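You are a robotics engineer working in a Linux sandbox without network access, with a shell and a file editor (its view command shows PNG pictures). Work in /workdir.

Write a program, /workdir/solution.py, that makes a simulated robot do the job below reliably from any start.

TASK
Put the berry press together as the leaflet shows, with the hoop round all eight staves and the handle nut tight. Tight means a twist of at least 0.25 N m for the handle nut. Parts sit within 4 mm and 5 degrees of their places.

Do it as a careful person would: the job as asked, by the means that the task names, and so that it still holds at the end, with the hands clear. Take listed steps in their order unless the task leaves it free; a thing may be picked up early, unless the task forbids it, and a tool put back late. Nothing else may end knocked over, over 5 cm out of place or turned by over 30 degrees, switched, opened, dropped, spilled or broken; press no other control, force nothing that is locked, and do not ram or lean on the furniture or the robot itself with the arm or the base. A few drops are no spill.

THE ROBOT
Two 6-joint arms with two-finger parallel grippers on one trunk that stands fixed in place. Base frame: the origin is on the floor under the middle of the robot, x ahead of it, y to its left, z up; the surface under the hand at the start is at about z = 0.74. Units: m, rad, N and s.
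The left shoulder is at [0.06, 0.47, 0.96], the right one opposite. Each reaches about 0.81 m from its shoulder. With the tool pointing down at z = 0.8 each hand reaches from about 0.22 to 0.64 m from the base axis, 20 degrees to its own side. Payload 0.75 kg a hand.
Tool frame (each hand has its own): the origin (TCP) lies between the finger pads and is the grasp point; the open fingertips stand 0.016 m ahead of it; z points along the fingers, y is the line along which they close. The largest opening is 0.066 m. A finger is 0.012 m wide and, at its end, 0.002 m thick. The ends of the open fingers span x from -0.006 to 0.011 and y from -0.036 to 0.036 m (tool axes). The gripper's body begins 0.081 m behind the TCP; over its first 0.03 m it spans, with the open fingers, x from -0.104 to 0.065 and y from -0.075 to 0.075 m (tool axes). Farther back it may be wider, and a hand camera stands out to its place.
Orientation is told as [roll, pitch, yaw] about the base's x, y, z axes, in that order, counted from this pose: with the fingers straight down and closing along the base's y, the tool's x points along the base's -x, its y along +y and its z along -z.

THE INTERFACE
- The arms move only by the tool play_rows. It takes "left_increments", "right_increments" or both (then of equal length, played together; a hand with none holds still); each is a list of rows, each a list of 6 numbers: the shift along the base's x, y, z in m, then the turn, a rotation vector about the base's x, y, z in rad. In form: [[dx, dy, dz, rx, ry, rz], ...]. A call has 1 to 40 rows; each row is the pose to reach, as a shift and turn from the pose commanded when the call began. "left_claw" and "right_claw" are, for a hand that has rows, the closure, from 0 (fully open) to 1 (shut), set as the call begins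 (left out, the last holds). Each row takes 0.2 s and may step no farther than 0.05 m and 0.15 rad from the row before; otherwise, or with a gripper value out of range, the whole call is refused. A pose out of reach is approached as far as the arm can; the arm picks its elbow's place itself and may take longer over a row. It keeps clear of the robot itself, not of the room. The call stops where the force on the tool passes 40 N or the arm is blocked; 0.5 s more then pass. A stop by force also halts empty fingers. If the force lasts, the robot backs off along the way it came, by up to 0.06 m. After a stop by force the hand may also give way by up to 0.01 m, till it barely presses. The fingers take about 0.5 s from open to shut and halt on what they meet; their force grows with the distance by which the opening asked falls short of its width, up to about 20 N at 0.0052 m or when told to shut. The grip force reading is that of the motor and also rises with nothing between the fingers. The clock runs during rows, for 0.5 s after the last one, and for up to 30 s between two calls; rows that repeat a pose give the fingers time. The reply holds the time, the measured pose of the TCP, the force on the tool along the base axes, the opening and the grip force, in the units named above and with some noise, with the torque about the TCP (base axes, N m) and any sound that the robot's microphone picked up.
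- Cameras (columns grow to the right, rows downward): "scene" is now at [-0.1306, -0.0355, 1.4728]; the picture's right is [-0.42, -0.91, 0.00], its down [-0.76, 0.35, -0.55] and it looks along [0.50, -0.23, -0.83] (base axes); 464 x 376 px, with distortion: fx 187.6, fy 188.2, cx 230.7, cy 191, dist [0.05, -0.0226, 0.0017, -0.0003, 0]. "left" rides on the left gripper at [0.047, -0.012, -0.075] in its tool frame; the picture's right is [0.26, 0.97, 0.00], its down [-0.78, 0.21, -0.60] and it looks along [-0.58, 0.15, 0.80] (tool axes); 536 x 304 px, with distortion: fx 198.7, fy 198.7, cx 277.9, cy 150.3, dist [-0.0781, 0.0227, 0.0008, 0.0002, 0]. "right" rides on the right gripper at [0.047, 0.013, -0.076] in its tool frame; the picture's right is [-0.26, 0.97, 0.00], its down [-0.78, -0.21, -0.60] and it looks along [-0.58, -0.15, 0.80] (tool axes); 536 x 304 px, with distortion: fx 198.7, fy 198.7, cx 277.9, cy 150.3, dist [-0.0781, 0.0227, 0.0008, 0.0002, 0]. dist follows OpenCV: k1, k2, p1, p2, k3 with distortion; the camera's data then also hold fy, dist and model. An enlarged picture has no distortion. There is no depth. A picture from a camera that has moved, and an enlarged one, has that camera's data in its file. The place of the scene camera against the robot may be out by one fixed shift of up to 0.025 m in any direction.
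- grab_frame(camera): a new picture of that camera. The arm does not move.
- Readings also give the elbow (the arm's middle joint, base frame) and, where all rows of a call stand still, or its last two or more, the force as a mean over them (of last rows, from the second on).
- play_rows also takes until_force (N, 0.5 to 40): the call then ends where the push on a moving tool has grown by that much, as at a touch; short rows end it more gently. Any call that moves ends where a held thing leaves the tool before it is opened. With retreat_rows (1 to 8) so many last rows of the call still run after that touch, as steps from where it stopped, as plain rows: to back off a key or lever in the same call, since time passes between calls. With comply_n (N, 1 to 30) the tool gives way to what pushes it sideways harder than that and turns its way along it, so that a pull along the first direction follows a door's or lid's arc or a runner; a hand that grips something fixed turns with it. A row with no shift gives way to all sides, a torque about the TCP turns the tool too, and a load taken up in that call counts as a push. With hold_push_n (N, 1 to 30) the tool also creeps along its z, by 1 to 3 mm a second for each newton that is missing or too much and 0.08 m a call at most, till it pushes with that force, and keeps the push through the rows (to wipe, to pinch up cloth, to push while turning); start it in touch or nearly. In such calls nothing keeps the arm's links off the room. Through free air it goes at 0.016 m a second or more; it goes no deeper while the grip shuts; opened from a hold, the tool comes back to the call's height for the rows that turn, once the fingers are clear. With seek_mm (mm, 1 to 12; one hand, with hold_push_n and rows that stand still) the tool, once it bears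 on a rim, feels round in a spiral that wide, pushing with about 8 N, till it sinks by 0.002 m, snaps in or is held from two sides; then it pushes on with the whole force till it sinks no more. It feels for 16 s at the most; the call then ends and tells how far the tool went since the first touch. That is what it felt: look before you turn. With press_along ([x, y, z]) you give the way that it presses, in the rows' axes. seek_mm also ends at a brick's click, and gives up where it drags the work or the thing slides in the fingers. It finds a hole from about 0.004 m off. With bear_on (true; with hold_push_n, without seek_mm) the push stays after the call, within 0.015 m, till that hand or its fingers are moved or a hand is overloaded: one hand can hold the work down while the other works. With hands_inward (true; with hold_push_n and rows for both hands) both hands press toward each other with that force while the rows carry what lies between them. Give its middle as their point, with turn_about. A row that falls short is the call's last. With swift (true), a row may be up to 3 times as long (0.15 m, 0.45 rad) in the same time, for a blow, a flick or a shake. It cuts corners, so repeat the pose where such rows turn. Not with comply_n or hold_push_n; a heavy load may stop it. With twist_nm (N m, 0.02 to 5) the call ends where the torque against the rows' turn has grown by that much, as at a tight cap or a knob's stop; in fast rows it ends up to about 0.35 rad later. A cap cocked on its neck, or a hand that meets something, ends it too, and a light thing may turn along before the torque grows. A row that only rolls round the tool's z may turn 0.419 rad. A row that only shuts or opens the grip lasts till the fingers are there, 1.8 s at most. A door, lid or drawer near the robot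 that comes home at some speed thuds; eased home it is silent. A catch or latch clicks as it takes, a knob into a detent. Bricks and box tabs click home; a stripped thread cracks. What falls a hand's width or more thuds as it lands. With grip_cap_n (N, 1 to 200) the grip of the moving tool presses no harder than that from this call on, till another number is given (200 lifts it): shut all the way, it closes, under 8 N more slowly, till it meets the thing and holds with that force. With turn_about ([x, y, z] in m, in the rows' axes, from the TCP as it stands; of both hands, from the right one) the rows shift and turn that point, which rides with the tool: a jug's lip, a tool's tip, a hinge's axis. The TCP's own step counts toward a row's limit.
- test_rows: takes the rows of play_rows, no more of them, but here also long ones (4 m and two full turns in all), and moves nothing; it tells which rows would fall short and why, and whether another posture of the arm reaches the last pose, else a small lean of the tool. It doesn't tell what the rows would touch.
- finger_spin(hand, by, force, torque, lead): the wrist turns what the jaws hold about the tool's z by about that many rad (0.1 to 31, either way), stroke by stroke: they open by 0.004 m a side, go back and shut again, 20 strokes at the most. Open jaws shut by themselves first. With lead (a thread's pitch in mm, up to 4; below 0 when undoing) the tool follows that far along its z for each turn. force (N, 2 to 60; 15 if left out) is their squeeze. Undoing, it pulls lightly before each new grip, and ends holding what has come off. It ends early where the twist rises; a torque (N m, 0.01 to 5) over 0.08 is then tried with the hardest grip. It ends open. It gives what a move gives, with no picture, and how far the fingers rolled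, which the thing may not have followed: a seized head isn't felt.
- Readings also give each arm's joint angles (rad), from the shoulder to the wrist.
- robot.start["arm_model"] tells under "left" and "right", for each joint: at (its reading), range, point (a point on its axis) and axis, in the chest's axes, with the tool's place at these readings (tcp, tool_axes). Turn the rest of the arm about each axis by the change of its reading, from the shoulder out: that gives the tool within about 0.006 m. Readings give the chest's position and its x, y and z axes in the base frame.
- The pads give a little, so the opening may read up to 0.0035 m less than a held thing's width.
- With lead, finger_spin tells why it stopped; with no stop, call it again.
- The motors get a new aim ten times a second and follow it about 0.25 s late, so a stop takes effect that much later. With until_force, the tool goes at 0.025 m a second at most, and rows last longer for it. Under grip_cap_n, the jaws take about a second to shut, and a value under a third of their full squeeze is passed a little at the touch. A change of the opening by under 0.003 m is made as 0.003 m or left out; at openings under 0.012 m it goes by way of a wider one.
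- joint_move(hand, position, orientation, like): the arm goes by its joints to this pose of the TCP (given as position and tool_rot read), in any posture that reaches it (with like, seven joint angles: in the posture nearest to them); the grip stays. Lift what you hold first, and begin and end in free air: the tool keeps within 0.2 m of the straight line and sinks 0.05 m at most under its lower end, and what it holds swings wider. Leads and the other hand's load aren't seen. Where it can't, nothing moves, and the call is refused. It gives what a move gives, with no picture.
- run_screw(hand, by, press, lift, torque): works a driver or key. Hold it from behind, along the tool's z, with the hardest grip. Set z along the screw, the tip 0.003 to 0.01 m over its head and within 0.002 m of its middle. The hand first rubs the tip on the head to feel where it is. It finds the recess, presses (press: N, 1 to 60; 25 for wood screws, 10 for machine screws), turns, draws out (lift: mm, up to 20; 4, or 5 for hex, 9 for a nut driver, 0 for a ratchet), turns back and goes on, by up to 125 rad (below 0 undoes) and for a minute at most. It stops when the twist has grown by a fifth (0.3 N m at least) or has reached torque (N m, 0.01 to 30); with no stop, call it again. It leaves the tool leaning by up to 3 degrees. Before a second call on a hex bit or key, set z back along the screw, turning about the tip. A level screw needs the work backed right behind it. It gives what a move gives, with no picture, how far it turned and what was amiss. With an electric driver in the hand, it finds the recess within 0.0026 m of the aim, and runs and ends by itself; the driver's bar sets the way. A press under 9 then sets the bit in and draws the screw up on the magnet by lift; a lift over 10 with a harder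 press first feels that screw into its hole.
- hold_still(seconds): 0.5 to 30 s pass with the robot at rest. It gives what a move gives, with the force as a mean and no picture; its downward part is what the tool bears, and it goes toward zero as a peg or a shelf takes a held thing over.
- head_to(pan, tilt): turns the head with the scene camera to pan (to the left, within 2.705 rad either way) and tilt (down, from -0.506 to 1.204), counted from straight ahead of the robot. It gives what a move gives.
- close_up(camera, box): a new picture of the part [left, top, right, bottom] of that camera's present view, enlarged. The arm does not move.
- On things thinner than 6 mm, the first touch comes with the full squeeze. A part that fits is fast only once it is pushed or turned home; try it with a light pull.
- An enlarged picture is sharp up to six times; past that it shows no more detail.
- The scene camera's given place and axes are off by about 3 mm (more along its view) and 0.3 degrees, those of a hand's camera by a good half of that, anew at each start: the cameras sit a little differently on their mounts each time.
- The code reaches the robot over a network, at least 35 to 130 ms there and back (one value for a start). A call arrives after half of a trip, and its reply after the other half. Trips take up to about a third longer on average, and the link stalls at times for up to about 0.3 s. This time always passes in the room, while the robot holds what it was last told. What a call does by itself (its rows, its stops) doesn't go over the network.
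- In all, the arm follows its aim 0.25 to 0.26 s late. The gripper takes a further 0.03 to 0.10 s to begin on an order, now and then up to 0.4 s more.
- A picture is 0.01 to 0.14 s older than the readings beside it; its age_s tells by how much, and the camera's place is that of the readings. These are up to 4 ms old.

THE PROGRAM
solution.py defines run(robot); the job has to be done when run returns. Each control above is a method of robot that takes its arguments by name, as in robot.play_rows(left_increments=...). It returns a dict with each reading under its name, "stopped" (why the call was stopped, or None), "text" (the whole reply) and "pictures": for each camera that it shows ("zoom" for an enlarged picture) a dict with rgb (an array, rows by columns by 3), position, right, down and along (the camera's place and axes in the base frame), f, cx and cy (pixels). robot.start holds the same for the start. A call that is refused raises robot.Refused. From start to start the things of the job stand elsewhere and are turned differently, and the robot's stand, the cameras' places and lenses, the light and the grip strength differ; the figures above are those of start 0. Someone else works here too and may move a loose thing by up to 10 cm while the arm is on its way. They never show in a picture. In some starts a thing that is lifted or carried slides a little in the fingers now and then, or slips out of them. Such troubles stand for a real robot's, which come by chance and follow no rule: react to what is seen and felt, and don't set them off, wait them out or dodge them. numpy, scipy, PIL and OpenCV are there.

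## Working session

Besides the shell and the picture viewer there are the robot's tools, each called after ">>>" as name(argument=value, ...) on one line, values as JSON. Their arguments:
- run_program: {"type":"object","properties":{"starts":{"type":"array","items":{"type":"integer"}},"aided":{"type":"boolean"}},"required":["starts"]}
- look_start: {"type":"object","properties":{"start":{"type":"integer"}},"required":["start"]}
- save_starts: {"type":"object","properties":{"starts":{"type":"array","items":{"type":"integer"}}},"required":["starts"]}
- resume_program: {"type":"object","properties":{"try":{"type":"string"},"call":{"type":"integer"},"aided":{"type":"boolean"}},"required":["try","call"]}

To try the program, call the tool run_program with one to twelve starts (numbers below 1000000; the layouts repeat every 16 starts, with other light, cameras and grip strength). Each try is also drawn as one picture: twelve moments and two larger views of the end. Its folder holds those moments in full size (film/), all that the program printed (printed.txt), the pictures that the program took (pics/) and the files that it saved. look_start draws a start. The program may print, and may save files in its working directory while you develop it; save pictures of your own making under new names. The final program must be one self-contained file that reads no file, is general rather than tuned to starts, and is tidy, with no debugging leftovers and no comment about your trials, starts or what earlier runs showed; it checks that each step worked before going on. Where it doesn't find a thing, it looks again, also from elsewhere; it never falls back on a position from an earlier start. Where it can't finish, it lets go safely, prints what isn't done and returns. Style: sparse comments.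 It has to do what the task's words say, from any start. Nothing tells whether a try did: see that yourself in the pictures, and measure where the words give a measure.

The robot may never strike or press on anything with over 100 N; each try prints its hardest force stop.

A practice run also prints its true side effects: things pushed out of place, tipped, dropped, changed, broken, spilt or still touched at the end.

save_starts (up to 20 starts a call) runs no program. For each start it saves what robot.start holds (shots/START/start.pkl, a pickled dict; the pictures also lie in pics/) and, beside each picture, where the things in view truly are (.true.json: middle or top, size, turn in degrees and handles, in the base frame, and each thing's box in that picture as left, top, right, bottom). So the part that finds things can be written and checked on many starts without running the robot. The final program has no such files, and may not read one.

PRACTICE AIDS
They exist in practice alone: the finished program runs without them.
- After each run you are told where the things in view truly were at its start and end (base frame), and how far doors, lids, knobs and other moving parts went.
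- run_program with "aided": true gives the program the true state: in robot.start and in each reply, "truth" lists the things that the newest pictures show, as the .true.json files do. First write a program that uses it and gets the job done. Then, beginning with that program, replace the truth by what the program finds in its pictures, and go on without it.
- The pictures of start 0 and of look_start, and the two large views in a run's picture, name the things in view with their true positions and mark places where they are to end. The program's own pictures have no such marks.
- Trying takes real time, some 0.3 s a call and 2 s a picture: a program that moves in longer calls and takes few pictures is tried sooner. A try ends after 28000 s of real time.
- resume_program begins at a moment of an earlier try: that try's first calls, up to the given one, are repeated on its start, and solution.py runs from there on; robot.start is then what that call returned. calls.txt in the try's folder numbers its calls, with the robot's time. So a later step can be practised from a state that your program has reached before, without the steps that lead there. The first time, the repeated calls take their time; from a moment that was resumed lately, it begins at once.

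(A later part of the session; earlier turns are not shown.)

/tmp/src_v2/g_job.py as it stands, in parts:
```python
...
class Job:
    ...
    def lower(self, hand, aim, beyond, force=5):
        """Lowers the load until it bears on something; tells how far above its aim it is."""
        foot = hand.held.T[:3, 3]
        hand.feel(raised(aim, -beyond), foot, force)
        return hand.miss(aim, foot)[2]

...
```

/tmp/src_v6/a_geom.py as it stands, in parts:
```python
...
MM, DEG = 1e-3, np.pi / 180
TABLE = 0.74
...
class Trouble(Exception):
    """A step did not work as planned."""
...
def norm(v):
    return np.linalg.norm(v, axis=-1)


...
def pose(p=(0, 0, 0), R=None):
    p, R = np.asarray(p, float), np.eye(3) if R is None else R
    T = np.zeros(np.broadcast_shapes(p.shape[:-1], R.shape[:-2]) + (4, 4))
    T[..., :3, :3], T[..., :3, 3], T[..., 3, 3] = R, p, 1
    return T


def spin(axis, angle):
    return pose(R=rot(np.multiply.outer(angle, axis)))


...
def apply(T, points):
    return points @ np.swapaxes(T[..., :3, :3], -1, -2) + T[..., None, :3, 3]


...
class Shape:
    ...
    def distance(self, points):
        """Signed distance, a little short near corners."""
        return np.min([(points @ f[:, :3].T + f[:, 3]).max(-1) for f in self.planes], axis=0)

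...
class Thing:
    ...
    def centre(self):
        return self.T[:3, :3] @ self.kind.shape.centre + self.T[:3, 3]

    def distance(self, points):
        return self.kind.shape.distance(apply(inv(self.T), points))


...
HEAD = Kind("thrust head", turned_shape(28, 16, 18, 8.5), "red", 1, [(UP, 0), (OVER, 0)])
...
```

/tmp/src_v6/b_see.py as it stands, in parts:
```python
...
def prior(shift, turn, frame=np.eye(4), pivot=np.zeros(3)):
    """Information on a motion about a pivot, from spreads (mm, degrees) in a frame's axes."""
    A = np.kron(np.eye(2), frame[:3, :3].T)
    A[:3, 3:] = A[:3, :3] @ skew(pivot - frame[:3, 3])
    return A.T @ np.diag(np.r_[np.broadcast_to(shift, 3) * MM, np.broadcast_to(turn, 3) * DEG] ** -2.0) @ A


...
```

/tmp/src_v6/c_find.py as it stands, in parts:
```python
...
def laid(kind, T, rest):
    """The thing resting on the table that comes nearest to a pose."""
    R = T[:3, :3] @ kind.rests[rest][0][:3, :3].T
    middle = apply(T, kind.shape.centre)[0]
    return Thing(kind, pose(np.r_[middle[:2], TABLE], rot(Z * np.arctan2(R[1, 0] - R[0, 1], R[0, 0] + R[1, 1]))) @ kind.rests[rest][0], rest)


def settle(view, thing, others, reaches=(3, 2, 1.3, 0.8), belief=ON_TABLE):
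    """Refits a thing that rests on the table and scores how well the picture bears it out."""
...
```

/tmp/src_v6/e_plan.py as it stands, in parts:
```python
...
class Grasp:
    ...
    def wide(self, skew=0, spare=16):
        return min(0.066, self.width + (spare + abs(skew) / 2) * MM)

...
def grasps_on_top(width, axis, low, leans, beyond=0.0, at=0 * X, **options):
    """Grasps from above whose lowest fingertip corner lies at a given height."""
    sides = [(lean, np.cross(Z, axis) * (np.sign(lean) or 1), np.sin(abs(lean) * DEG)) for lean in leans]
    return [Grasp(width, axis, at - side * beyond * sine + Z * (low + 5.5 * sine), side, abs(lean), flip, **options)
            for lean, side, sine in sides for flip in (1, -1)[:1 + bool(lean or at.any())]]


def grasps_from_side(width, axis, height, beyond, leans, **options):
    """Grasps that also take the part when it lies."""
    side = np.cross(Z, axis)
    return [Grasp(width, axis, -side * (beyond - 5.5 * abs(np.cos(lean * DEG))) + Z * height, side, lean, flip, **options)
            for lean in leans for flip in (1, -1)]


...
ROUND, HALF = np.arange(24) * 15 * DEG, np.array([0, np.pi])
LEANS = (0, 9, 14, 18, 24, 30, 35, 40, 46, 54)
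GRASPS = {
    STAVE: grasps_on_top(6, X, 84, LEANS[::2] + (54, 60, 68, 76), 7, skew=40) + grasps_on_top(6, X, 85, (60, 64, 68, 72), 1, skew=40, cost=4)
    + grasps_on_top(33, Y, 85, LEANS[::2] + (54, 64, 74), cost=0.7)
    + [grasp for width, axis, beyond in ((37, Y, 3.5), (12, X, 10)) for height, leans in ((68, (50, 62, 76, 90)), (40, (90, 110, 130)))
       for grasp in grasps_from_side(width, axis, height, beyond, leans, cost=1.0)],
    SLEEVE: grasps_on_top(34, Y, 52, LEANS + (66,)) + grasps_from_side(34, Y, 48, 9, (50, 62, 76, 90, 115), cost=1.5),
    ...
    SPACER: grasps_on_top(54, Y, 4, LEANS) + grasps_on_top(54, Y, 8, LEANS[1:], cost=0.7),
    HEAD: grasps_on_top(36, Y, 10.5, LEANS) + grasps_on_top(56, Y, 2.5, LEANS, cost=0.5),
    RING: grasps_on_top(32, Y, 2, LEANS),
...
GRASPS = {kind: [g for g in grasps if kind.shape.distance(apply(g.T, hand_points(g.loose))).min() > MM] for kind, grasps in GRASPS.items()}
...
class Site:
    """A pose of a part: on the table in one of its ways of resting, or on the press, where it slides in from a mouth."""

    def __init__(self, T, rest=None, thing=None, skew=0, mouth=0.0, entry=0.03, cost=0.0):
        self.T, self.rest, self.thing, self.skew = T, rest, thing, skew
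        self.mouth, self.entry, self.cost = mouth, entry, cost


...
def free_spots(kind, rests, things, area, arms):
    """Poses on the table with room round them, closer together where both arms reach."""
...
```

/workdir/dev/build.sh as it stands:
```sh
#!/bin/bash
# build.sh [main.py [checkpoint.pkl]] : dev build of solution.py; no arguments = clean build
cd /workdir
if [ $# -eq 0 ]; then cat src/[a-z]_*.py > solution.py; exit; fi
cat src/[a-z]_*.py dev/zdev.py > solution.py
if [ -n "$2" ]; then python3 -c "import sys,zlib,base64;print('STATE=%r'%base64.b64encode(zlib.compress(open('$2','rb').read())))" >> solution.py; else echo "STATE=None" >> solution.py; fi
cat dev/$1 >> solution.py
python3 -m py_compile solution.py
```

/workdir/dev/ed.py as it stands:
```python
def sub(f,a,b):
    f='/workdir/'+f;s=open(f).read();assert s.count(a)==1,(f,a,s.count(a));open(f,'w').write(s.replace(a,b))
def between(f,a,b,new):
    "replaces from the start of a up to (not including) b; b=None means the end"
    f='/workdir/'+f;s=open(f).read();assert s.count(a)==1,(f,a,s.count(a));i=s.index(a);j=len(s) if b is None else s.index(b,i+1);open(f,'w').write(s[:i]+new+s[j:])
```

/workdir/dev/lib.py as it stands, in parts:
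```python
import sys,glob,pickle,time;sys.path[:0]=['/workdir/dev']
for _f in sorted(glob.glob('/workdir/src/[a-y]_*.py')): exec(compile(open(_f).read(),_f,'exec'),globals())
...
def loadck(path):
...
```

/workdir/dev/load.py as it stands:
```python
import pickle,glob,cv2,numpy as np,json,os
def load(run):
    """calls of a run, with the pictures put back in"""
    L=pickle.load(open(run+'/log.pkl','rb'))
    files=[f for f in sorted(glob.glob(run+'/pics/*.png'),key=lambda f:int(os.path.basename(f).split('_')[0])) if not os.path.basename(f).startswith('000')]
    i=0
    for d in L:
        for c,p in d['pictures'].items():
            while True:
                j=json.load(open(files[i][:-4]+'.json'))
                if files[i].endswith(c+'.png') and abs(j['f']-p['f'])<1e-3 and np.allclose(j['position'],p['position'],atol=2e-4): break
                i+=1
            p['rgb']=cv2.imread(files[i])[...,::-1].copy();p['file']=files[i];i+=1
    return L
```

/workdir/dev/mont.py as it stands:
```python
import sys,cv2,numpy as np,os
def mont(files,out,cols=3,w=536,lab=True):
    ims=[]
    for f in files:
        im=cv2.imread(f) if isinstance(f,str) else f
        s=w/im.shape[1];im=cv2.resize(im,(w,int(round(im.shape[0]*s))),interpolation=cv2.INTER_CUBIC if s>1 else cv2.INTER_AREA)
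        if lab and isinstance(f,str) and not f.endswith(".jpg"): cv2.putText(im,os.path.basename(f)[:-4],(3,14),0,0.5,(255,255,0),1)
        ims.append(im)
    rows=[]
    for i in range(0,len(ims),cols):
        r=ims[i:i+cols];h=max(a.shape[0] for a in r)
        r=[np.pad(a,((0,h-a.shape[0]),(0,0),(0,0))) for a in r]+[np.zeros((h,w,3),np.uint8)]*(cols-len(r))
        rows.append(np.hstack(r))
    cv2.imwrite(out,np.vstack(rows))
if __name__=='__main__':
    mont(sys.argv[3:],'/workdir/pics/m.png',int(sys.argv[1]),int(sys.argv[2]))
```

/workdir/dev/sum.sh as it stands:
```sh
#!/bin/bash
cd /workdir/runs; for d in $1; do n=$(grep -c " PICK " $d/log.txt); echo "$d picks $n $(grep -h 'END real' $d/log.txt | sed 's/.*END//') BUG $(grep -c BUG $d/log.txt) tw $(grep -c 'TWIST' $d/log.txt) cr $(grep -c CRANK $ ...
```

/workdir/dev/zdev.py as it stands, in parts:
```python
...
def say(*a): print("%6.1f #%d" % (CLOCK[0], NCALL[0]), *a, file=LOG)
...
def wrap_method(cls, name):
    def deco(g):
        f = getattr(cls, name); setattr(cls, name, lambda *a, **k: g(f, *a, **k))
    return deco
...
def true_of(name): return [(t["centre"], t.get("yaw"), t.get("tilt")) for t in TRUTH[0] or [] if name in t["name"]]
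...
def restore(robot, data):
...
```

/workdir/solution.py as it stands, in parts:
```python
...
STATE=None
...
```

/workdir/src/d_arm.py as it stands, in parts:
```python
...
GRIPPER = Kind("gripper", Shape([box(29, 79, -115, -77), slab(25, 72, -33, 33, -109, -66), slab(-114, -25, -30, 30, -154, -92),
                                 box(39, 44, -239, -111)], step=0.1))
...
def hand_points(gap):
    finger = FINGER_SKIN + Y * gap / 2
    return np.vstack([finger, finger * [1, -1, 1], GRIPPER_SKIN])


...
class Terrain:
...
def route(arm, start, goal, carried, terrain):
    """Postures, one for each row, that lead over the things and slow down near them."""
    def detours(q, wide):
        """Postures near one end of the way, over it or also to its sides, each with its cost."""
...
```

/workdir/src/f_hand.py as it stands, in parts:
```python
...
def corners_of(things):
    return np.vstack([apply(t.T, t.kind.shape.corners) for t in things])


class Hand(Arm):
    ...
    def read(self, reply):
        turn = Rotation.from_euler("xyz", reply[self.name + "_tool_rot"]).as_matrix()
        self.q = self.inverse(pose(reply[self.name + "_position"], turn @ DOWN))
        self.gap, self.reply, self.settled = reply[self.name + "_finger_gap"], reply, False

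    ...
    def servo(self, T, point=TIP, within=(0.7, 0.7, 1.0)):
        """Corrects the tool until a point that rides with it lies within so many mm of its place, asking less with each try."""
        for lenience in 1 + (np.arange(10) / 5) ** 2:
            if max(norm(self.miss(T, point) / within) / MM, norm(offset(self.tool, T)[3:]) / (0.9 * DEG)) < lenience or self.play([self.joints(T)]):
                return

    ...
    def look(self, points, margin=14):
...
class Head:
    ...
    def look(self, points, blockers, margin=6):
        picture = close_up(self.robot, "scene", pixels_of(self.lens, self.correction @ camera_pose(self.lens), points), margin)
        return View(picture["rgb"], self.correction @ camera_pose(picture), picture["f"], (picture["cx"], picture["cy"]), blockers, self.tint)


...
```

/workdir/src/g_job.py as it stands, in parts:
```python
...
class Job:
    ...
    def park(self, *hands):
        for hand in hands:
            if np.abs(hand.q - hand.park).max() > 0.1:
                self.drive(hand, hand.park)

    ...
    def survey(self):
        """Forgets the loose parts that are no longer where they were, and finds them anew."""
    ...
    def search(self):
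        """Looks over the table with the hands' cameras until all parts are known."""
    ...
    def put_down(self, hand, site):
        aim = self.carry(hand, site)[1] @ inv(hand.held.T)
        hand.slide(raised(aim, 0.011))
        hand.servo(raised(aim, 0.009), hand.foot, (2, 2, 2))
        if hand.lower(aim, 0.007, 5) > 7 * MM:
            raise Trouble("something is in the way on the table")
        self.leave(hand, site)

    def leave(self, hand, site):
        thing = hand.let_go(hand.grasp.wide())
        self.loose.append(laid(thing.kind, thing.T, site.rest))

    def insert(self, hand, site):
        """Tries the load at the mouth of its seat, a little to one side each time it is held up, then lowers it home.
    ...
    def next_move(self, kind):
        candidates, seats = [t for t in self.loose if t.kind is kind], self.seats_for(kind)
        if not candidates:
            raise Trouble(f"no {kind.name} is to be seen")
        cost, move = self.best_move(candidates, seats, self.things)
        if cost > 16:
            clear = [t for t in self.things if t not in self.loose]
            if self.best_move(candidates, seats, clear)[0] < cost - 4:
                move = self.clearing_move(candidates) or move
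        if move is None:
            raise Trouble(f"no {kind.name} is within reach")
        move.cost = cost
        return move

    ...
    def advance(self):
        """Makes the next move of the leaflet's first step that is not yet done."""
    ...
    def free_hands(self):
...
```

View /workdir/pics/m.png

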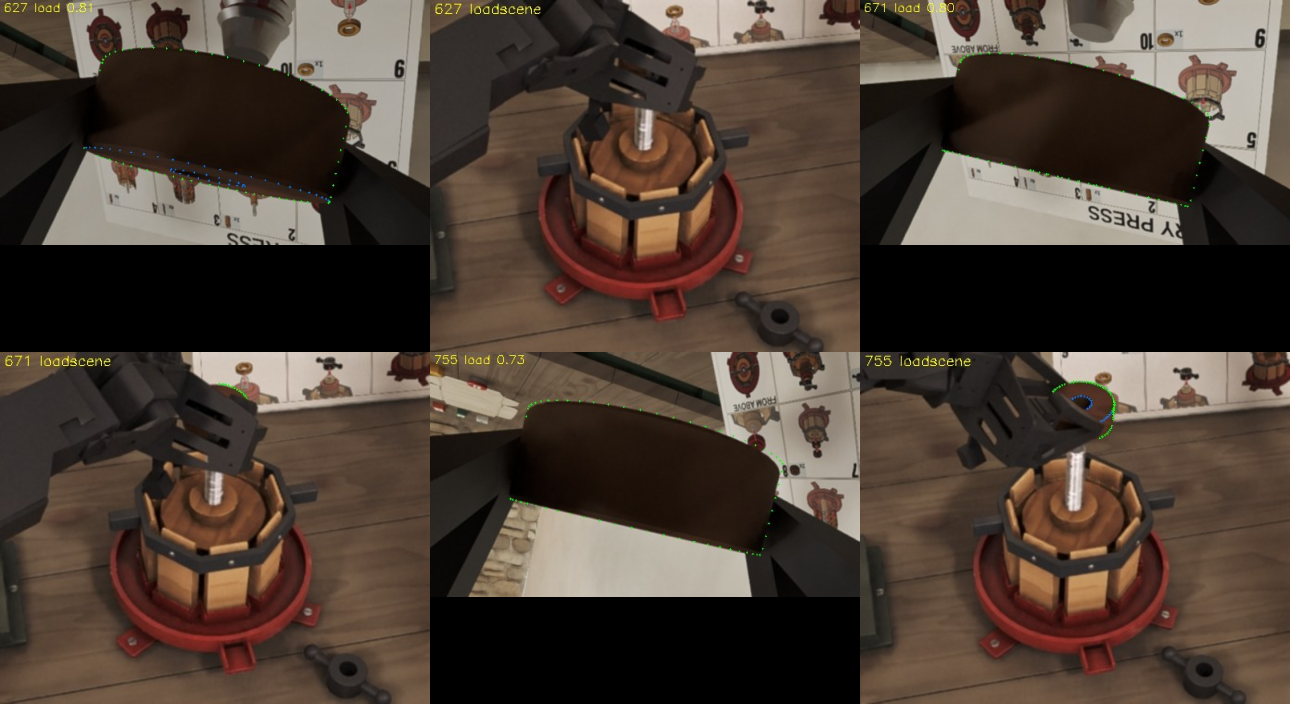

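```bash
cd /workdir/runs; python3 - <<'E'
import glob,re,collections
C=collections.Counter()
for d in sorted(glob.glob('029*')+glob.glob('034*')):
    cur=None;L=[]
    for l in open(d+'/log.txt'):
        if ' PICK ' in l: cur=dict(l=re.sub(r'\s+',' ',l),n=0,f=[],call=l.split()[1]);L.append(cur)
        elif cur and 'feel left' in l: cur['f'].append(float(l.split('left')[1].split()[0]))
        elif cur and 'press sup' in l: cur['n']+=1
        elif cur and 'play' in l and cur['n'] and 'q' not in cur: cur['q']=l.split(' q ')[1][:9]
    for c in L:
        if 'None' in c['l'] and 'hoop' not in c['l'] and c['n']:
            k=c['l'].split('PICK ')[1].split(' at ')[0];C[k.split()[0],k.split()[-1],c['n']-1]+=1
            if c['n']>2: print(d[-2:],c['call'],k,re.search(r'w \d+ tilt \d+',c['l'])[0],re.search(r'cost \S+',c['l'])[0],c.get('q'),c['f'])
print(sorted(C.items()))
E
```

```text
34 #172 stave right w 6 tilt 35 cost 2.0 0.86 1.53 [7.5, 13.9, 12.9, -1.2, 4.8]
34 #377 stave left w 6 tilt 46 cost 2.6 0.81 0.79 [16.8, 15.8, 12.7, -3.2, 5.2]
34 #960 handle nut right w 35 tilt 24 cost 2.1 1.59 0.93 [2.8]
36 #81 sleeve right w 34 tilt 46 cost 1.5 1.06 0.89 [1.3, 112.8, 0.1, 106.9, 0.7, 4.2]
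36 #327 stave right w 6 tilt 35 cost 0.8 1.19 0.65 [12.7, 5.0, -1.8, 5.5]
36 #470 stave right w 6 tilt 24 cost 0.4 1.03 1.12 [15.7, 15.2, 17.2, 0.6, 6.2]
36 #827 stave right w 6 tilt 24 cost 3.1 0.78 1.09 [16.3, 15.4, 15.4, 6.2, -1.3, 7.0]
36 #950 stave right w 33 tilt 14 cost 4.9 1.06 1.14 [4.2, 1.6, 6.2]
36 #1182 spacer left w 54 tilt 35 cost 2.2 1.04 0.89 [9.5, 5.3, -2.7, 4.5]
36 #1250 thrust head right w 36 tilt 35 cost 1.0 1.16 0.71 [1.3, 4.7]
36 #1339 handle nut right w 34 tilt 35 cost 1.0 1.09 0.83 [3.3]
38 #418 stave right w 6 tilt 24 cost 1.2 1.71 0.68 [13.0, 0.4, 4.9]
40 #122 stave left w 6 tilt 46 cost 3.1 0.78 0.65 [12.9, -2.6, 6.7]
40 #638 pressing disc right w 44 tilt 24 cost 0.6 1.49 1.06 [4.0, 0.6, 3.9]
40 #946 handle nut right w 34 tilt 9 cost 0.2 1.20 1.42 [3.6]
43 #89 sleeve left w 34 tilt 46 cost 2.4 0.92 0.85 [8.3, -2.7, 4.6]
43 #190 stave left w 6 tilt 35 cost 1.2 0.95 0.77 [12.8, 2.8, 4.3]
43 #331 stave left w 6 tilt 35 cost 0.8 1.02 0.94 [5.8, 2.0, 6.1]
43 #622 pressing disc right w 44 tilt 30 cost 0.9 1.14 0.94 [-1.0, 12.0, 2.4, 4.4]
43 #752 spacer left w 54 tilt 46 cost 2.6 1.07 0.72 [20.5, 2.2, 3.3]
43 #886 handle nut right w 35 tilt 54 cost 11.6 1.47 0.68 [3.9]
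47 #179 stave right w 6 tilt 24 cost 0.4 1.75 0.72 [12.7, 9.7, 15.1, 2.1, 5.4]
47 #843 brass ring right w 32 tilt 9 cost 5.0 1.60 1.86 [1.8, 4.0]
47 #890 handle nut right w 34 tilt 0 cost 0.4 1.32 1.41 [2.7]
48 #150 stave right w 6 tilt 24 cost 0.4 1.59 0.97 [0.4, 5.4]
48 #700 spacer right w 54 tilt 0 cost 1.2 1.29 1.46 [1.9, 6.4]
48 #893 handle nut right w 35 tilt 24 cost 6.6 1.69 0.94 [3.3]
49 #369 stave right w 6 tilt 14 cost 3.7 1.61 1.17 [12.6, -0.5, 5.2]
49 #605 spacer left w 54 tilt 54 cost 4.5 0.81 0.60 [7.0, 1.1, 17.5, 15.0, 8.4, 8.4, 5.2, 11.9, 11.9, 14.6, 14.8, 10.5]
49 #993 handle nut right w 35 tilt 0 cost 2.2 1.10 1.54 [3.7]
51 #474 stave right w 6 tilt 24 cost 2.0 2.17 0.56 [12.2, -0.4, 3.6]
51 #585 pressing disc right w 44 tilt 24 cost 0.8 1.40 1.68 [2.5, 32.6, -1.1, 3.8]
51 #808 brass ring right w 32 tilt 9 cost 5.0 1.62 1.36 [1.5, 4.0]
51 #855 handle nut right w 34 tilt 24 cost 0.6 1.97 0.91 [3.7]
53 #672 spacer right w 54 tilt 9 cost 1.4 1.57 1.24 [1.0, 4.6]
53 #789 handle nut right w 34 tilt 0 cost 0.2 1.40 1.43 [4.1]
60 #204 stave right w 6 tilt 35 cost 0.8 1.36 0.88 [16.7, 13.4, -0.4, 5.3]
60 #765 handle nut right w 34 tilt 14 cost 0.3 1.16 1.30 [4.3]
61 #858 handle nut right w 35 tilt 0 cost 2.1 1.32 1.42 [2.7]
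62 #131 stave right w 6 tilt 35 cost 2.5 0.84 1.56 [6.9, 14.6, 6.0, 9.6, -5.0, 4.6]
62 #271 stave right w 6 tilt 24 cost 2.3 1.30 1.11 [15.8, -0.7, 3.8]
62 #410 stave left w 6 tilt 46 cost 2.5 0.85 0.75 [-0.0, 8.6, 2.3, 9.7, 1.7, 5.5]
62 #495 stave left w 33 tilt 16 cost 4.7 1.53 0.49 [9.6, 18.7, 16.0, 10.8, 2.7, 4.3]
62 #1064 brass ring right w 32 tilt 9 cost 5.0 1.25 1.35 [9.6, -0.7, 4.8]
62 #1114 handle nut right w 34 tilt 9 cost 0.2 1.24 1.37 [3.6]
[(('brass', 'right', 1), 9), (('brass', 'right', 2), 2), (('brass', 'right', 3), 1), (('handle', 'right', 2), 8), (('handle', 'right', 3), 2), (('handle', 'right', 4), 1), (('handle', 'right', 5), 1), (('pressing', 'right', 1), 10), (('pressing', 'right', 2), 3), (('sleeve', 'left', 2), 1), (('sleeve', 'right', 1), 12), (('sleeve', 'right', 3), 1), (('spacer', 'left', 1), 1), (('spacer', 'left', 2), 1), (('spacer', 'left', 3), 1), (('spacer', 'left', 9), 1), (('spacer', 'right', 1), 21), (('spacer', 'right', 2), 2), (('stave', 'left', 1), 10), (('stave', 'left', 2), 2), (('stave', 'left', 3), 2), (('stave', 'left', 4), 1), (('stave', 'left', 5), 1), (('stave', 'right', 1), 83), (('stave', 'right', 2), 6), (('stave', 'right', 3), 2), (('stave', 'right', 4), 3), (('stave', 'right', 5), 2), (('thrust', 'right', 1), 11), (('thrust', 'right', 2), 1)]
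```

```bash
cd /workdir/runs; python3 - <<'E'
import glob,re,collections,numpy as np
def nums(s): return np.array([float(x) for x in re.findall(r'-?\d+\.\d*',s)])
for d in sorted(glob.glob('023*')+glob.glob('029*')+glob.glob('034*')):
    cur=None;n=0;out=[]
    for l in open(d+'/log.txt'):
        if ' PICK ' in l: cur=l.split('PICK ')[1].split(' at ')[0][:7]+' '+re.search(r'w \d+ tilt \d+',l)[0];n+=1;k=0;touched=0
        elif 'feel left' in l: touched=1
        elif 'load sup' in l:
            x=nums(l.split('seen')[1])[:6];k+=1
            if (np.linalg.norm(x[:3])>3.2 or abs(x[4])>4.5) and not touched: out.append('%d.%d %s %s %.0f'%(n,k,cur,x[[0,2]],x[4]))
        elif 'TROUBLE' in l and ('left the tool' in l or 'slipped out' in l): out.append('%d OUT %s'%(n,cur))
    if n>3: print(d[-2:],n,' | '.join(out))
E
```

```text
19 20 
22 19 
23 20 
25 27 
26 21 
27 18 
32 16 1 OUT sleeve  w 34 tilt 54 | 15.2 stave r w 33 tilt 44 [3.9 3.9] 4
34 22 5.1 stave r w 6 tilt 35 [-7.8  0.5] -4
36 26 6.2 stave r w 6 tilt 35 [ 2.1 -2.4] 1 | 8.2 stave l w 37 tilt 14 [-1.6  4.2] -3 | 14.1 stave l w 6 tilt 24 [2. 6.] -0 | 21 OUT spacer  w 54 tilt 35 | 24.2 thrust  w 36 tilt 35 [2.9 1.3] 5
38 22 11.2 stave r w 33 tilt 36 [-2.3  2.7] -3 | 22 OUT thrust  w 36 tilt 24
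40 22 4.2 stave r w 6 tilt 54 [ 2.6 -3.2] 0 | 12.1 stave r w 6 tilt 14 [-1.1  4.6] -2 | 12.2 stave r w 6 tilt 14 [ 1.7 -4.5] 0
43 19 
47 20 19.2 brass r w 32 tilt 9 [ 0.5 -1.4] 6
48 22 3.2 stave r w 6 tilt 24 [5.  5.3] 4 | 9.2 stave r w 6 tilt 24 [3.1 5.8] 2 | 11.1 stave r w 6 tilt 14 [-1.7  4.7] -2 | 11.2 stave r w 6 tilt 14 [ 1.  -3.4] 0 | 17.2 spacer  w 54 tilt 0 [2. 4.] 10 | 21.1 brass r w 32 tilt 9 [-0.4  1.7] -6
49 21 4.2 stave r w 6 tilt 24 [-1.3  3.8] -0 | 11.2 hoop ri w 34 tilt 14 [ 2.2 10.9] 2 | 20.1 brass r w 32 tilt 9 [-0.4  2.9] -6
51 19 2.2 stave r w 6 tilt 24 [2.9 5.2] 2 | 11.1 stave r w 6 tilt 24 [1.8 6.1] -0 | 17 OUT brass r w 32 tilt 9 | 18.1 brass r w 32 tilt 9 [-0.6  0.5] -6 | 18.2 brass r w 32 tilt 9 [0.6 0.2] 11 | 18.3 brass r w 32 tilt 9 [ 0.3 -0.6] -6
53 19 10.1 stave r w 6 tilt 14 [-0.8 -3.9] -2 | 11.1 stave r w 6 tilt 14 [-1.   4.7] -0 | 11.2 stave r w 6 tilt 14 [ 1.7 -2.9] 0 | 16.2 spacer  w 54 tilt 9 [1.8 5.9] 5
60 17 16.1 brass r w 32 tilt 9 [-1.4  1.3] -6
61 20 6.2 stave l w 6 tilt 0 [-1.1 10. ] 0 | 10.2 stave l w 33 tilt 46 [5.  0.9] 1
62 21 4.2 stave r w 6 tilt 24 [2.4 2.5] 2 | 18 OUT thrust  w 36 tilt 18 | 19.1 thrust  w 36 tilt 14 [-0.6 -0.2] -6
```

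```bash
cd /workdir; cat > /tmp/e3.py <<'E'
import sys; sys.path.insert(0,'/workdir/dev')
from ed import *
f='src/e_plan.py'
sub(f,'''    HEAD: grasps_on_top(36, Y, 10.5, LEANS) + grasps_on_top(56, Y, 2.5, LEANS, cost=0.5),''',
'''    HEAD: grasps_on_top(36, Y, 9.8, LEANS) + grasps_on_top(56, Y, 2.5, LEANS, cost=0.5) + grasps_from_side(56, Y, 7, 7, (127, 131, 136, 140)),''')
open('/workdir/'+f,'a').write('''

def on_edge(spots, radius):
    """Poses from which a round part, once let go, topples onto these spots."""
    tilts = itertools.product(ROUND[::2], (60, 64, 68, 72))
    stands = [(spin(Z, yaw) @ pose(X * radius) @ spin(Y, tilt * DEG) @ pose(-X * radius), (tilt - 60) / 4) for yaw, tilt in tilts]
    return [Site(spot.T @ T, spot.rest, cost=spot.cost + cost, lands=spot.T) for spot in spots for T, cost in stands]
''')
sub(f,'entry=0.03, cost=0.0):','entry=0.03, cost=0.0, lands=None):')
sub(f,'self.mouth, self.entry, self.cost = mouth, entry, cost','self.mouth, self.entry, self.cost, self.lands = mouth, entry, cost, lands')
f='src/g_job.py'
sub(f,'''        self.loose.append(laid(thing.kind, thing.T, site.rest))''','''        self.loose.append(laid(thing.kind, thing.T if site.lands is None else site.lands, site.rest))''')
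sub(f,'''            raise Trouble(f"no {kind.name} is to be seen")
''','''            raise Trouble(f"no {kind.name} is to be seen")
        if kind is HEAD and all(t.rest for t in candidates):
            spots = free_spots(kind, [0], self.things, self.area, self.hands)
            seats = on_edge(sorted(spots, key=lambda spot: norm(spot.T[:3, 3] - candidates[0].centre))[:12], 28 * MM)
''')
E
python3 /tmp/e3.py; cd dev; export OMP_NUM_THREADS=1 OPENBLAS_NUM_THREADS=1; cat > t_flip.py <<'E'
from lib import *
print(len(GRASPS[HEAD]))
job=loadck('029_start38/ck0967.pkl'); job.doubts=[]
for k,ss in job.steps:
    for s in ss: s.lands=None
t=[t for t in job.loose if t.kind is HEAD][0]
def tl(T): return np.degrees(np.arccos(np.clip(-T[2,2],-1,1)))
for xy in [t.centre[:2],(.25,-.5),(.3,-.6),(.4,-.7),(.55,-.65),(.3,-.8),(.5,-.45),(.3,-.3),(.3,0),(.4,.2),(.62,-.4)]:
    t.T=laid(HEAD,pose([*xy,.75]),1).T; t0=time.time()
    try:
        m=job.next_move(HEAD); g=m.source.T@m.turn@m.grasp.T
        print(xy,'%.1f'%m.cost,m.arm.name,'lean %.0f'%tl(g),'camera up' if g[2,0]>0 else 'camera down','to',m.target.T[:3,3],'tilt %.0f'%(180-tl(m.target.T)),'t %.1f'%(time.time()-t0))
    except Trouble as e: print(xy,e,time.time()-t0)
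E
python3 t_flip.py
```

```text
46
[ 0.3  -0.43] no thrust head is within reach 14.467592716217041
(0.25, -0.5) no thrust head is within reach 14.515051364898682
(0.3, -0.6) no thrust head is within reach 14.347794532775879
(0.4, -0.7) no thrust head is within reach 13.620295524597168
(0.55, -0.65) no thrust head is within reach 12.953543663024902
(0.3, -0.8) no thrust head is within reach 13.483388900756836
(0.5, -0.45) no thrust head is within reach 13.483345746994019
(0.3, -0.3) no thrust head is within reach 14.847068071365356
(0.3, 0) no thrust head is within reach 14.833008289337158
(0.4, 0.2) no thrust head is within reach 14.817242860794067
(0.62, -0.4) no thrust head is within reach 12.222309827804565
```

```bash
cd /workdir/dev; export OMP_NUM_THREADS=1 OPENBLAS_NUM_THREADS=1; cat > t_flip2.py <<'E'
from lib import *
job=loadck('029_start38/ck0967.pkl')
def tl(T): return np.degrees(np.arccos(np.clip(-T[2,2],-1,1)))
over=laid(HEAD,pose([.45,-.6,.75]),1).T; up=laid(HEAD,pose([.45,-.6,.75]),0).T
G=grasps_from_side(56,Y,7,7,(122,127,131,136,140))
for g in G:
    P=hand_points(g.wide()); S=over@g.T
    low=[max((apply(T.T@spin(Z,a)@g.T,P)[:,2].min()-TABLE)/MM for a in ROUND) for T in on_edge([Site(up,0)],28*MM)[:4]]
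    print('lean %.0f'%tl(S),'cam up' if S[2,0]>0 else 'cam down','src low %.1f'%((apply(S,P)[:,2].min()-TABLE)/MM),'self %.1f'%(HEAD.shape.distance(apply(g.T,hand_points(g.loose))).min()/MM),'target low',np.round(low,1))
print(GRIPPER.shape.corners/MM)
E
python3 t_flip2.py
```

```text
lean 58 cam up src low -33.4 self 4.1 target low [ 2.2  9.9 17.6 20.7]
lean 58 cam down src low -5.6 self 4.1 target low [-28.8 -17.9  -6.8   4.3]
lean 53 cam up src low -19.8 self 4.1 target low [-6.5  1.1  8.7 16.2]
lean 53 cam down src low 3.6 self 4.1 target low [-41.4 -30.7 -19.9  -9. ]
lean 49 cam up src low -8.8 self 4.1 target low [-13.3  -5.8   1.6   9.1]
lean 49 cam down src low 4.8 self 4.1 target low [-51.1 -40.8 -30.2 -19.5]
lean 44 cam up src low 5.1 self 4.1 target low [-21.5 -14.3  -7.    0.3]
lean 44 cam down src low 5.2 self 4.1 target low [-62.8 -52.9 -42.7 -32.4]
lean 40 cam up src low 5.5 self 4.1 target low [-27.9 -20.9 -13.8  -6.7]
lean 40 cam down src low 5.5 self 4.1 target low [-71.6 -62.2 -52.4 -42.3]
[[ -29.  -79. -115.]
 [ -29.  -79.  -77.]
 [ -29.   79. -115.]
 [ -29.   79.  -77.]
 [  29.  -79. -115.]
 [  29.  -79.  -77.]
 [  29.   79. -115.]
 [  29.   79.  -77.]
 [  25.  -33.  -66.]
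 [  25.   33.  -66.]
 [  72.  -33. -109.]
 [  72.  -33.  -66.]
 [  72.   33. -109.]
 [  72.   33.  -66.]
 [-114.  -30. -154.]
 [-114.  -30.  -92.]
 [-114.   30. -154.]
 [-114.   30.  -92.]
 [ -39.  -44. -239.]
 [ -39.   44. -239.]
 [  39.  -44. -239.]
 [  39.   44. -239.]]
```

```bash
cd /workdir; cat > /tmp/e4.py <<'E'
import sys; sys.path.insert(0,'/workdir/dev')
from ed import *
f='src/e_plan.py'
sub(f,'grasps_from_side(56, Y, 7, 7, (127, 131, 136, 140))','grasps_from_side(56, Y, 7.5, 6, (128, 135.5, 150, 170))')
between(f,'def on_edge(spots, radius):',None,'''def on_edge(spots, radius):
    """Poses just above the table from which a round part, once let go, topples onto these spots."""
    stands = [(pose(X * radius + Z * height * MM) @ spin(Y, tilt * DEG) @ pose(-X * radius), cost)
              for tilt, height, cost in ((67, 17, 0), (69, 26, 2))]
    return [Site(spot.T @ turn @ T, spot.rest, cost=spot.cost + cost, lands=spot.T)
            for spot in spots for turn in spin(Z, ROUND[::2]) for T, cost in stands]
''')
f='src/g_job.py'
sub(f,'''        if hand.lower(aim, 0.007, 5) > 7 * MM:
            raise Trouble("something is in the way on the table")''','''        if site.lands is not None:
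            hand.servo(aim, hand.foot, (2, 2, 2))
        elif hand.lower(aim, 0.007, 5) > 7 * MM:
            raise Trouble("something is in the way on the table")''')
E
python3 /tmp/e4.py; cd dev; export OMP_NUM_THREADS=1 OPENBLAS_NUM_THREADS=1; sed -i "s/'to',m.target.T\[:3,3\]/'to',m.target.T[:3,3],m.target.rest/" t_flip.py; python3 t_flip.py
```

```text
46
[ 0.3  -0.43] 1.8 right lean 45 camera up to [ 0.42 -0.38  0.78] 0 tilt 67 t 1.9
(0.25, -0.5) 1.9 right lean 44 camera up to [ 0.33 -0.39  0.78] 0 tilt 67 t 1.8
(0.3, -0.6) 1.8 right lean 44 camera up to [ 0.45 -0.49  0.78] 0 tilt 67 t 1.8
(0.4, -0.7) 1.8 right lean 44 camera up to [ 0.45 -0.49  0.78] 0 tilt 67 t 1.8
(0.55, -0.65) 1.8 right lean 44 camera up to [ 0.45 -0.49  0.78] 0 tilt 67 t 1.8
(0.3, -0.8) 1.8 right lean 45 camera up to [ 0.45 -0.49  0.78] 0 tilt 67 t 1.8
(0.5, -0.45) 1.8 right lean 44 camera up to [ 0.61 -0.31  0.78] 0 tilt 67 t 1.7
(0.3, -0.3) 1.8 right lean 45 camera up to [ 0.4  -0.28  0.78] 0 tilt 67 t 2.0
(0.3, 0) 2.0 left lean 45 camera up to [0.25 0.07 0.78] 0 tilt 67 t 2.0
(0.4, 0.2) 4.4 left lean 52 camera down to [0.35 0.3  0.79] 0 tilt 69 t 2.1
(0.62, -0.4) 1.8 right lean 44 camera up to [ 0.49 -0.37  0.78] 0 tilt 67 t 1.8
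```

```bash
cd /workdir; cat >> dev/zdev.py <<'E'
@wrap_method(Job, "sighted")
def _(f, s, view, thing, reaches):
    r = f(s, view, thing, reaches)
    if thing.kind is HEAD and r.shown > .5:
        o = settle(view, laid(HEAD, r.T, 1 - r.rest), [t for t in s.things if t is not thing], (5, 3, 2, 1.3, 0.8), prior([6, 6, 2], [0.5, 0.5, 10]))
        say("  HEADREST", r.rest, "score %.2f other %.2f" % (r.score, o.score), "hand" if view is LASTVIEW[0] else "scene", true_of("thrust"))
    return r
E
cat > dev/m10.py <<'E'
_run, _Job = run, Job
@guarded
def run(robot):
    job = restore(robot, STATE); r = robot.hold_still(seconds=.5)
    for h in job.hands: h.read(r)
    for k, ss in job.steps:
        for s in ss: s.lands = None
    job.doubts, job.setbacks = [], []
    job.survey()
    for n in range(ROUNDS):
        try: job.advance()
        except Trouble as e: print(e); job.free_hands(); job.survey()
        job.park(*job.hands); job.head.look(corners_of(job.press), job.limbs, 200); print(true_of("thrust"), [(t.centre / MM, t.rest) for t in job.loose if t.kind is HEAD])
        if any(t.kind is HEAD for t in job.placed): break
ROUNDS = 4
E
dev/build.sh m10.py runs/029_start38/ck0949.pkl
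```

```text
(no output)
```

>>> resume_program(try="029_start38", call=949, aided=true)

```text
start 38: the program ran to its end; ended at 1311 s after 124 calls; force stops 0; side effects: none; picture: runs/035_start38/film.png
truly, at the start (base frame, m): screw sleeve middle [0.572, 0.167, 0.775], turned -116.0 degrees; oak pressing disc middle [0.346, -0.33, 0.754], turned -61.0 degrees; spacer block middle [0.612, 0.082, 0.749], turned 123.0 degrees; spacer block middle [0.322, 0.302, 0.749], turned -21.0 degrees; thrust head middle [0.3, -0.523, 0.748], turned -153.0 degrees; brass ring middle [0.44, -0.601, 0.744], turned -121.0 degrees; basket stave middle [0.277, 0.075, 0.79], turned 17.0 degrees; basket stave middle [0.26, -0.15, 0.746], turned 8.0 degrees; basket stave middle [0.283, -0.086, 0.79], turned -41.0 degrees; basket stave middle [0.35, 0.217, 0.79], turned -90.0 degrees; basket stave middle [0.298, 0.16, 0.79], turned -53.0 degrees; basket stave middle [0.608, -0.117, 0.79], turned -140.0 degrees; basket stave middle [0.415, 0.316, 0.79], turned -82.0 degrees; basket stave middle [0.493, 0.34, 0.79], turned -101.0 degrees; iron hoop middle [0.53, -0.399, 0.748], turned -6.0 degrees; handle nut middle [0.388, 0.003, 0.752], turned -93.0 degrees
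truly, at the end (base frame, m): oak pressing disc middle [0.446, -0.15, 0.86], turned -73.0 degrees; spacer block middle [0.446, -0.149, 0.901], turned 105.0 degrees; spacer block middle [0.445, -0.149, 0.883], turned -31.0 degrees; thrust head middle [0.446, -0.15, 0.918], turned -62.0 degrees; brass ring middle [0.44, -0.601, 0.744], turned -121.0 degrees; basket stave middle [0.503, -0.15, 0.826], turned 0.0 degrees; basket stave middle [0.387, -0.15, 0.826], turned 0.0 degrees; basket stave middle [0.486, -0.109, 0.826], turned 45.0 degrees; basket stave middle [0.445, -0.209, 0.826], turned -90.0 degrees; basket stave middle [0.445, -0.092, 0.826], turned -90.0 degrees; basket stave middle [0.404, -0.191, 0.826], turned -135.0 degrees; basket stave middle [0.486, -0.191, 0.826], turned -45.0 degrees; basket stave middle [0.404, -0.109, 0.826], turned 135.0 degrees; iron hoop middle [0.445, -0.151, 0.864], turned 90.0 degrees; handle nut middle [0.388, 0.003, 0.752], turned -93.0 degrees
the thrust head slipped out of the fingers
[([0.298, -0.453, 0.748], -144.0, 180)] [(array([ 300.5, -430.9,  748. ]), 1)]
[([0.417, -0.427, 0.748], 115.0, 0)] [(array([ 420., -400.,  748.]), 0)]
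[([0.446, -0.15, 0.918], -62.0, 0)] []
```

```bash
cd /workdir; grep -v "press\|creep" runs/035_start38/log.txt | cut -c1-165 | grep -v " ! " | awk 'NR<=75' | grep -v "play.* 1 " | head -50; ls runs/035_start38/v*
```

```text
   0.0 #0 TROUBLE the right arm was stopped on its way: stopped in row 12 (right hand): the held thing left the tool; the commanded pose is now the measured one
1187.9 #967   HEADREST 1 score 0.96 other 0.75 scene [([0.295, -0.448, 0.748], -145.0, 180)]
1187.9 #967 PICK thrust head right at [ 296.7 -426.2  748. ] rest 1 w 56 tilt 45 skew 0 cost 1.8 to [ 380.  -382.9  782.8] 0 real 1598
1198.0 #968      play r 11 mFalse err [-1.6 -1.5  0.5] [-0.1  0.4  0. ] q 1.81 1.48 F [ 2.2 -0.1  2.6]  gap 66.1 
1199.1 #970   HEADREST 1 score 0.97 other 0.78 hand [([0.295, -0.448, 0.748], -145.0, 180)]
1199.1 #970   refit thrust head [ 296.  -424.2  748. ] score 0.97 shown 1.00 [-0.7  1.9] rise 1.4 yaw 0.9
1200.7 #971      play r 4  err [-1.8  1.2 -0.5] [ 0.3  0.1 -0.1] q 1.92 1.35 F [3.3 1.9 3.3]  gap 66.1 
1202.6 #974   HEADREST 1 score 0.89 other 0.72 hand [([0.295, -0.448, 0.748], -145.0, 180)]
1202.6 #974   refit thrust head [ 295.5 -424.5  748. ] score 0.89 shown 1.00 [-0.5 -0.2] rise 0.5 yaw 1.4
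1209.1 #981      play r 3  err [ 0.4  0.4 -0. ] [-0.1 -0.1  0.1] q 1.98 1.27 F [-2.8 -2.3 -0.2]  gap 55.5 
1211.3 #982      play r 4  err [-0.   0.3 -0. ] [ 0.   0.1 -0.1] q 1.99 1.34 F [0.2 0.5 0.1]  gap 0.0 STOP
1211.3 #982 TROUBLE the thrust head slipped out of the fingers
1211.3 #982 FREE [(None, 65.7), ('thrust head', 0.0)]
1213.6 #984      play r 3  err [ 0.6  0.3 -0.9] [ 0.1 -0.3  0.1] q 1.99 1.34 F [ 1.9 -0.1 -0.8]  gap 6.1 
1215.0 #985      play r 4  err [-3.  -1.2 -1.2] [-0.1  0.8  0. ] q 1.89 1.47 F [-2.1 -1.2 -5.7]  gap 6.1 
1217.9 #986      play r 11 mFalse err [3.3 1.3 2.9] [-0.3  0.1 -0.6] q 1.63 1.88 F [ 0.5  0.7 -4.4]  gap 6.1 
1217.9 #1003   found thrust head [ 300.5 -430.9  748. ] rest 1 score 0.99
1217.9 #1004 PICK thrust head right at [ 300.5 -430.9  748. ] rest 1 w 56 tilt 45 skew 0 cost 4.8 to [ 420.  -382.9  782.8] 0 real 1657
1228.9 #1005      play r 15 mFalse err [-3.2 -0.4 -1.6] [0.2 0.1 0.2] q 1.87 1.42 F [2.2 0.1 2.2]  gap 65.7 
1230.8 #1008   HEADREST 1 score 0.99 other 0.79 hand [([0.298, -0.453, 0.748], -144.0, 180)]
1230.8 #1008   refit thrust head [ 299.2 -428.9  748. ] score 0.99 shown 1.00 [-1.3  2. ] rise 1.2 yaw -2.1
1232.4 #1009      play r 4  err [ 0.5 -0.5  1. ] [ 0.1 -0.3 -0.1] q 1.94 1.33 F [2.3 0.7 3.6]  gap 65.7 
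1233.5 #1011   HEADREST 1 score 0.90 other 0.67 hand [([0.298, -0.453, 0.748], -144.0, 180)]
1233.5 #1011   refit thrust head [ 298.8 -428.9  748. ] score 0.90 shown 1.00 [-0.4 -0.1] rise 0.4 yaw 0.2
1238.5 #1016      play r 3  err [-0.2 -0.1  0. ] [-0.1  0.1  0. ] q 2.00 1.25 F [3.6 0.9 0.1]  gap 55.5 
1239.9 #1017      play r 4  err [ 0.1  0.  -2.5] [0.2 0.2 0.4] q 2.01 1.31 F [ 6.5  3.  -9. ]  gap 55.5 
1241.0 #1019   load sup 0.93 seen 95 [-0.2  0.   0.3] [0.  0.1 0. ] truth [-2.5  2.   0.1]
1247.2 #1020      play r 26 mFalse err [-1.2  2.  -3. ] [ 0.6  2.1 -0.6] q 1.79 1.55 F [0.2 0.3 1.8]  gap 54.3 
1248.3 #1022   load sup 0.90 seen 95 [ 1.8 -0.1  2. ] [-0.  -0.1 -0.1] truth [-2.5  1.2  1.4]
1249.5 #1023      play r 2  err [1.3 0.1 0. ] [-0.  -0.2 -0.2] q 1.77 1.52 F [-7.1  2.3  3.5]  gap 54.3 
1252.8 #1026      play r 3  err [0.5 0.1 0. ] [ 0.  -0.2  0.1] q 1.76 1.51 F [-5.4  1.3  2.4]  gap 66.1 
1254.6 #1027      play r 6  err [ 0.8 -0.1  1.2] [ 0.4 -0.4 -0.1] q 1.63 1.64 F [-7.8  4.3  4.7]  gap 66.1 
1258.9 #1028      play r 18 mFalse err [ 1.8 -0.6 -0.1] [0.  2.  0.9] q 1.62 1.90 F [-0.3 -1.7 -5.5]  gap 66.1 
1258.9 #1029 PICK thrust head right at [ 420. -400.  748.] rest 0 w 36 tilt 0 skew 0 cost 0.2 to [ 448.3 -128.7  909.5] None real 1714
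1262.1 #1030      play r 11 mFalse err [-3.4  0.7  1.2] [-0.4 -0.5 -0.1] q 2.03 0.81 F [2.5 0.7 4. ]  gap 52.1 
1264.3 #1033   HEADREST 0 score 0.98 other 0.93 hand [([0.417, -0.427, 0.748], 115.0, 0)]
1264.3 #1033   refit thrust head [ 417.3 -405.8  748. ] score 0.98 shown 1.00 [-2.7 -5.8] rise 2.9 yaw -1.7
1265.9 #1034      play r 4  err [0.8 0.3 0.2] [ 0.2 -0.   0.1] q 2.05 0.72 F [2.  0.7 2.9]  gap 52.1 
1267.0 #1036   HEADREST 0 score 0.94 other 0.92 hand [([0.417, -0.427, 0.748], 115.0, 0)]
1267.0 #1036   refit thrust head [ 417.5 -405.8  748. ] score 0.94 shown 1.00 [ 0.2 -0.1] rise 2.2 yaw -1.8
1273.5 #1043      play r 3  err [0.4 0.1 0.2] [-0.  -0.1  0.1] q 2.05 0.65 F [-5.4 -1.2 -0.5]  gap 35.7 
1274.9 #1044      play r 4  err [-2.1 -0.5 -2.8] [-0.1  0.5  0.2] q 2.05 0.73 F [-1.6  1.2 -7.6]  gap 35.7 
1276.0 #1046   load sup 0.85 seen 118 [-0.4  0.1  0.2] [ 0.1 -0.6  0. ] truth [-2.7  0.6  1.6]
1280.4 #1047      play r 16 m err [ 3.4  0.8 -3.1] [ 1.3  1.7 -0.5] q 1.46 1.38 F [-11.8  -5.   -4.3]  gap 35.7 
1284.0 #1048      play r 15 mFalse err [ 6.2  0.2 -4.5] [-1.2  2.8 -0.2] q 0.96 1.65 F [-0.4 -1.2  0.9]  gap 35.7 
1285.2 #1052   load sup 0.86 seen 229 [-0.3  0.2  0.3] [ 0.3 -0.3  0.1] truth [ 0.4 -0.1  1. ]
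1287.1 #1053      play r 2  err [-2.   0.5 -4.5] [-0.6  0.7  0.1] q 1.10 1.53 F [13.8 12.2  0.5]  gap 35.7 
1293.6 #1060      play r 5 u6 p err [-0.2 -0.5 -0.9] [-0.1 -0.1 -0.1] q 1.16 1.47 F [11.8  9.8  0.6]  gap 35.7 
runs/035_start38/v0967_overview.jpg
runs/035_start38/v0970_refit.jpg
runs/035_start38/v0974_refit.jpg
runs/035_start38/v1003_overview.jpg
runs/035_start38/v1008_refit.jpg
runs/035_start38/v1011_refit.jpg
runs/035_start38/v1019_load.jpg
runs/035_start38/v1022_load.jpg
runs/035_start38/v1033_refit.jpg
runs/035_start38/v1036_refit.jpg
runs/035_start38/v1046_load.jpg
runs/035_start38/v1050_press.jpg
runs/035_start38/v1051_press.jpg
runs/035_start38/v1052_load.jpg
runs/035_start38/v1052_loadscene.jpg
runs/035_start38/v1067_load.jpg
runs/035_start38/v1071_press.jpg
runs/035_start38/views.pkl
```

```bash
cd /workdir
for d in runs/034* runs/029_start3[46] runs/029_start4*; do echo -n "$d "; tail -22 $d/log.txt | grep "SITS(scene)" | awk '{for(i=1;i<=NF;i++){if($i=="sup"){printf "%s%s:%s/%s ", substr($4,1,3), ($(i-1)=="True"?"":"!!"), $(i+1), $(i+3)}}}'; echo; done
```

```text
runs/034_start48 sle:0.00/0 sta:0.88/26 sta:0.94/68 sta:0.82/30 sta:0.96/53 sta:0.92/76 sta:0.96/53 sta:0.99/75 sta:0.93/73 hoo:0.88/253 pre:0.89/57 spa!!:0.38/60 spa!!:0.38/37 thr:0.77/101 bra!!:0.04/12 han:0.54/167 
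runs/034_start49 sle:0.00/0 sta:0.94/60 sta:0.70/9 sta:0.86/35 sta:0.74/76 sta:0.89/76 sta:0.93/67 sta:0.90/73 sta:0.89/78 hoo:0.88/255 pre:0.66/66 spa!!:0.27/53 spa!!:0.21/34 thr:0.87/86 bra!!:0.06/17 han:0.54/161 
runs/034_start51 sle:0.00/0 sta:0.85/8 sta:0.90/56 sta:0.89/59 sta:0.88/34 sta:0.89/75 sta:0.87/71 sta:0.97/77 sta:0.96/59 hoo:0.89/258 pre:0.82/54 spa:0.46/55 spa:0.47/42 thr:0.86/99 bra:0.43/14 han:0.54/163 
runs/034_start53 sle:0.00/0 sta:0.79/30 sta:0.95/55 sta:0.82/70 sta:0.68/21 sta:0.89/75 sta:0.93/55 sta:0.97/75 sta:0.89/74 hoo:0.90/257 pre:0.70/58 spa!!:0.29/56 spa:0.52/36 thr:0.90/99 bra!!:0.09/21 han:0.49/171 
runs/034_start60 sle:0.00/0 sta:0.98/61 sta:0.94/38 sta:0.78/69 sta:0.00/0 sta:0.92/77 sta:0.82/61 sta:0.97/66 sta:0.99/74 hoo:0.86/244 pre:0.75/56 spa:0.40/58 spa:0.51/36 thr:0.95/81 bra!!:0.28/19 han:0.93/170 
runs/034_start61 sle:0.00/0 sta:0.81/31 sta:0.80/26 sta:0.96/68 sta:0.93/51 sta:0.75/77 sta:0.92/73 sta:0.92/77 sta:0.96/53 hoo:0.88/247 pre:0.80/56 spa:0.40/57 spa!!:0.40/36 thr:0.92/97 bra!!:0.18/19 han:0.46/173 
runs/034_start62 sle:0.00/0 sta:0.86/60 sta:0.72/69 sta:0.00/0 sta:0.89/37 sta:0.94/75 sta:0.98/74 sta:0.96/63 sta:0.90/72 hoo:0.89/253 pre:0.80/61 spa:0.55/55 spa:0.51/35 thr:0.76/98 bra!!:0.05/12 han:0.59/156 
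runs/029_start34 sle:0.00/0 sta:0.95/59 sta:0.81/69 sta:0.25/5 sta:0.88/37 sta:0.92/75 sta:0.95/72 sta:0.96/67 sta:0.89/72 hoo:0.90/265 pre:0.76/62 spa!!:0.34/60 spa:0.40/39 thr:0.76/101 bra:0.04/10 han:0.58/156 
runs/029_start36 sle:0.00/0 sta:0.00/0 sta:0.85/81 sta:0.96/48 sta:0.94/49 sta:0.91/63 sta:0.81/84 sta:0.91/74 sta:0.93/74 hoo:0.91/241 pre:0.77/51 spa:0.72/50 spa:0.53/36 thr:0.97/101 bra:0.06/9 han:0.90/151 
runs/029_start40 sle:0.00/0 sta:0.88/59 sta:0.83/68 sta:0.33/5 sta:0.93/35 sta:0.94/75 sta:0.99/74 sta:0.99/66 sta:0.90/72 hoo:0.92/265 pre:0.86/58 spa:0.49/57 spa:0.70/41 thr:0.75/99 bra:0.06/10 han:0.58/159 
runs/029_start43 sle:0.00/0 sta:0.00/0 sta:0.95/50 sta:0.95/42 sta:0.95/79 sta:0.92/62 sta:0.95/75 sta:0.88/80 sta:0.94/73 hoo:0.93/241 pre:0.97/50 spa:0.46/61 spa:0.62/36 thr:0.94/106 bra!!:0.04/21 han:0.44/168 
runs/029_start47 sle:0.00/0 sta:0.82/28 sta:0.96/69 sta:0.77/28 sta:0.94/51 sta:0.92/72 sta:0.90/76 sta:0.97/77 sta:0.97/53 hoo:0.90/255 pre:0.95/53 spa:0.55/55 spa:0.58/34 thr:0.77/101 bra:0.38/11 han:0.54/169 
```

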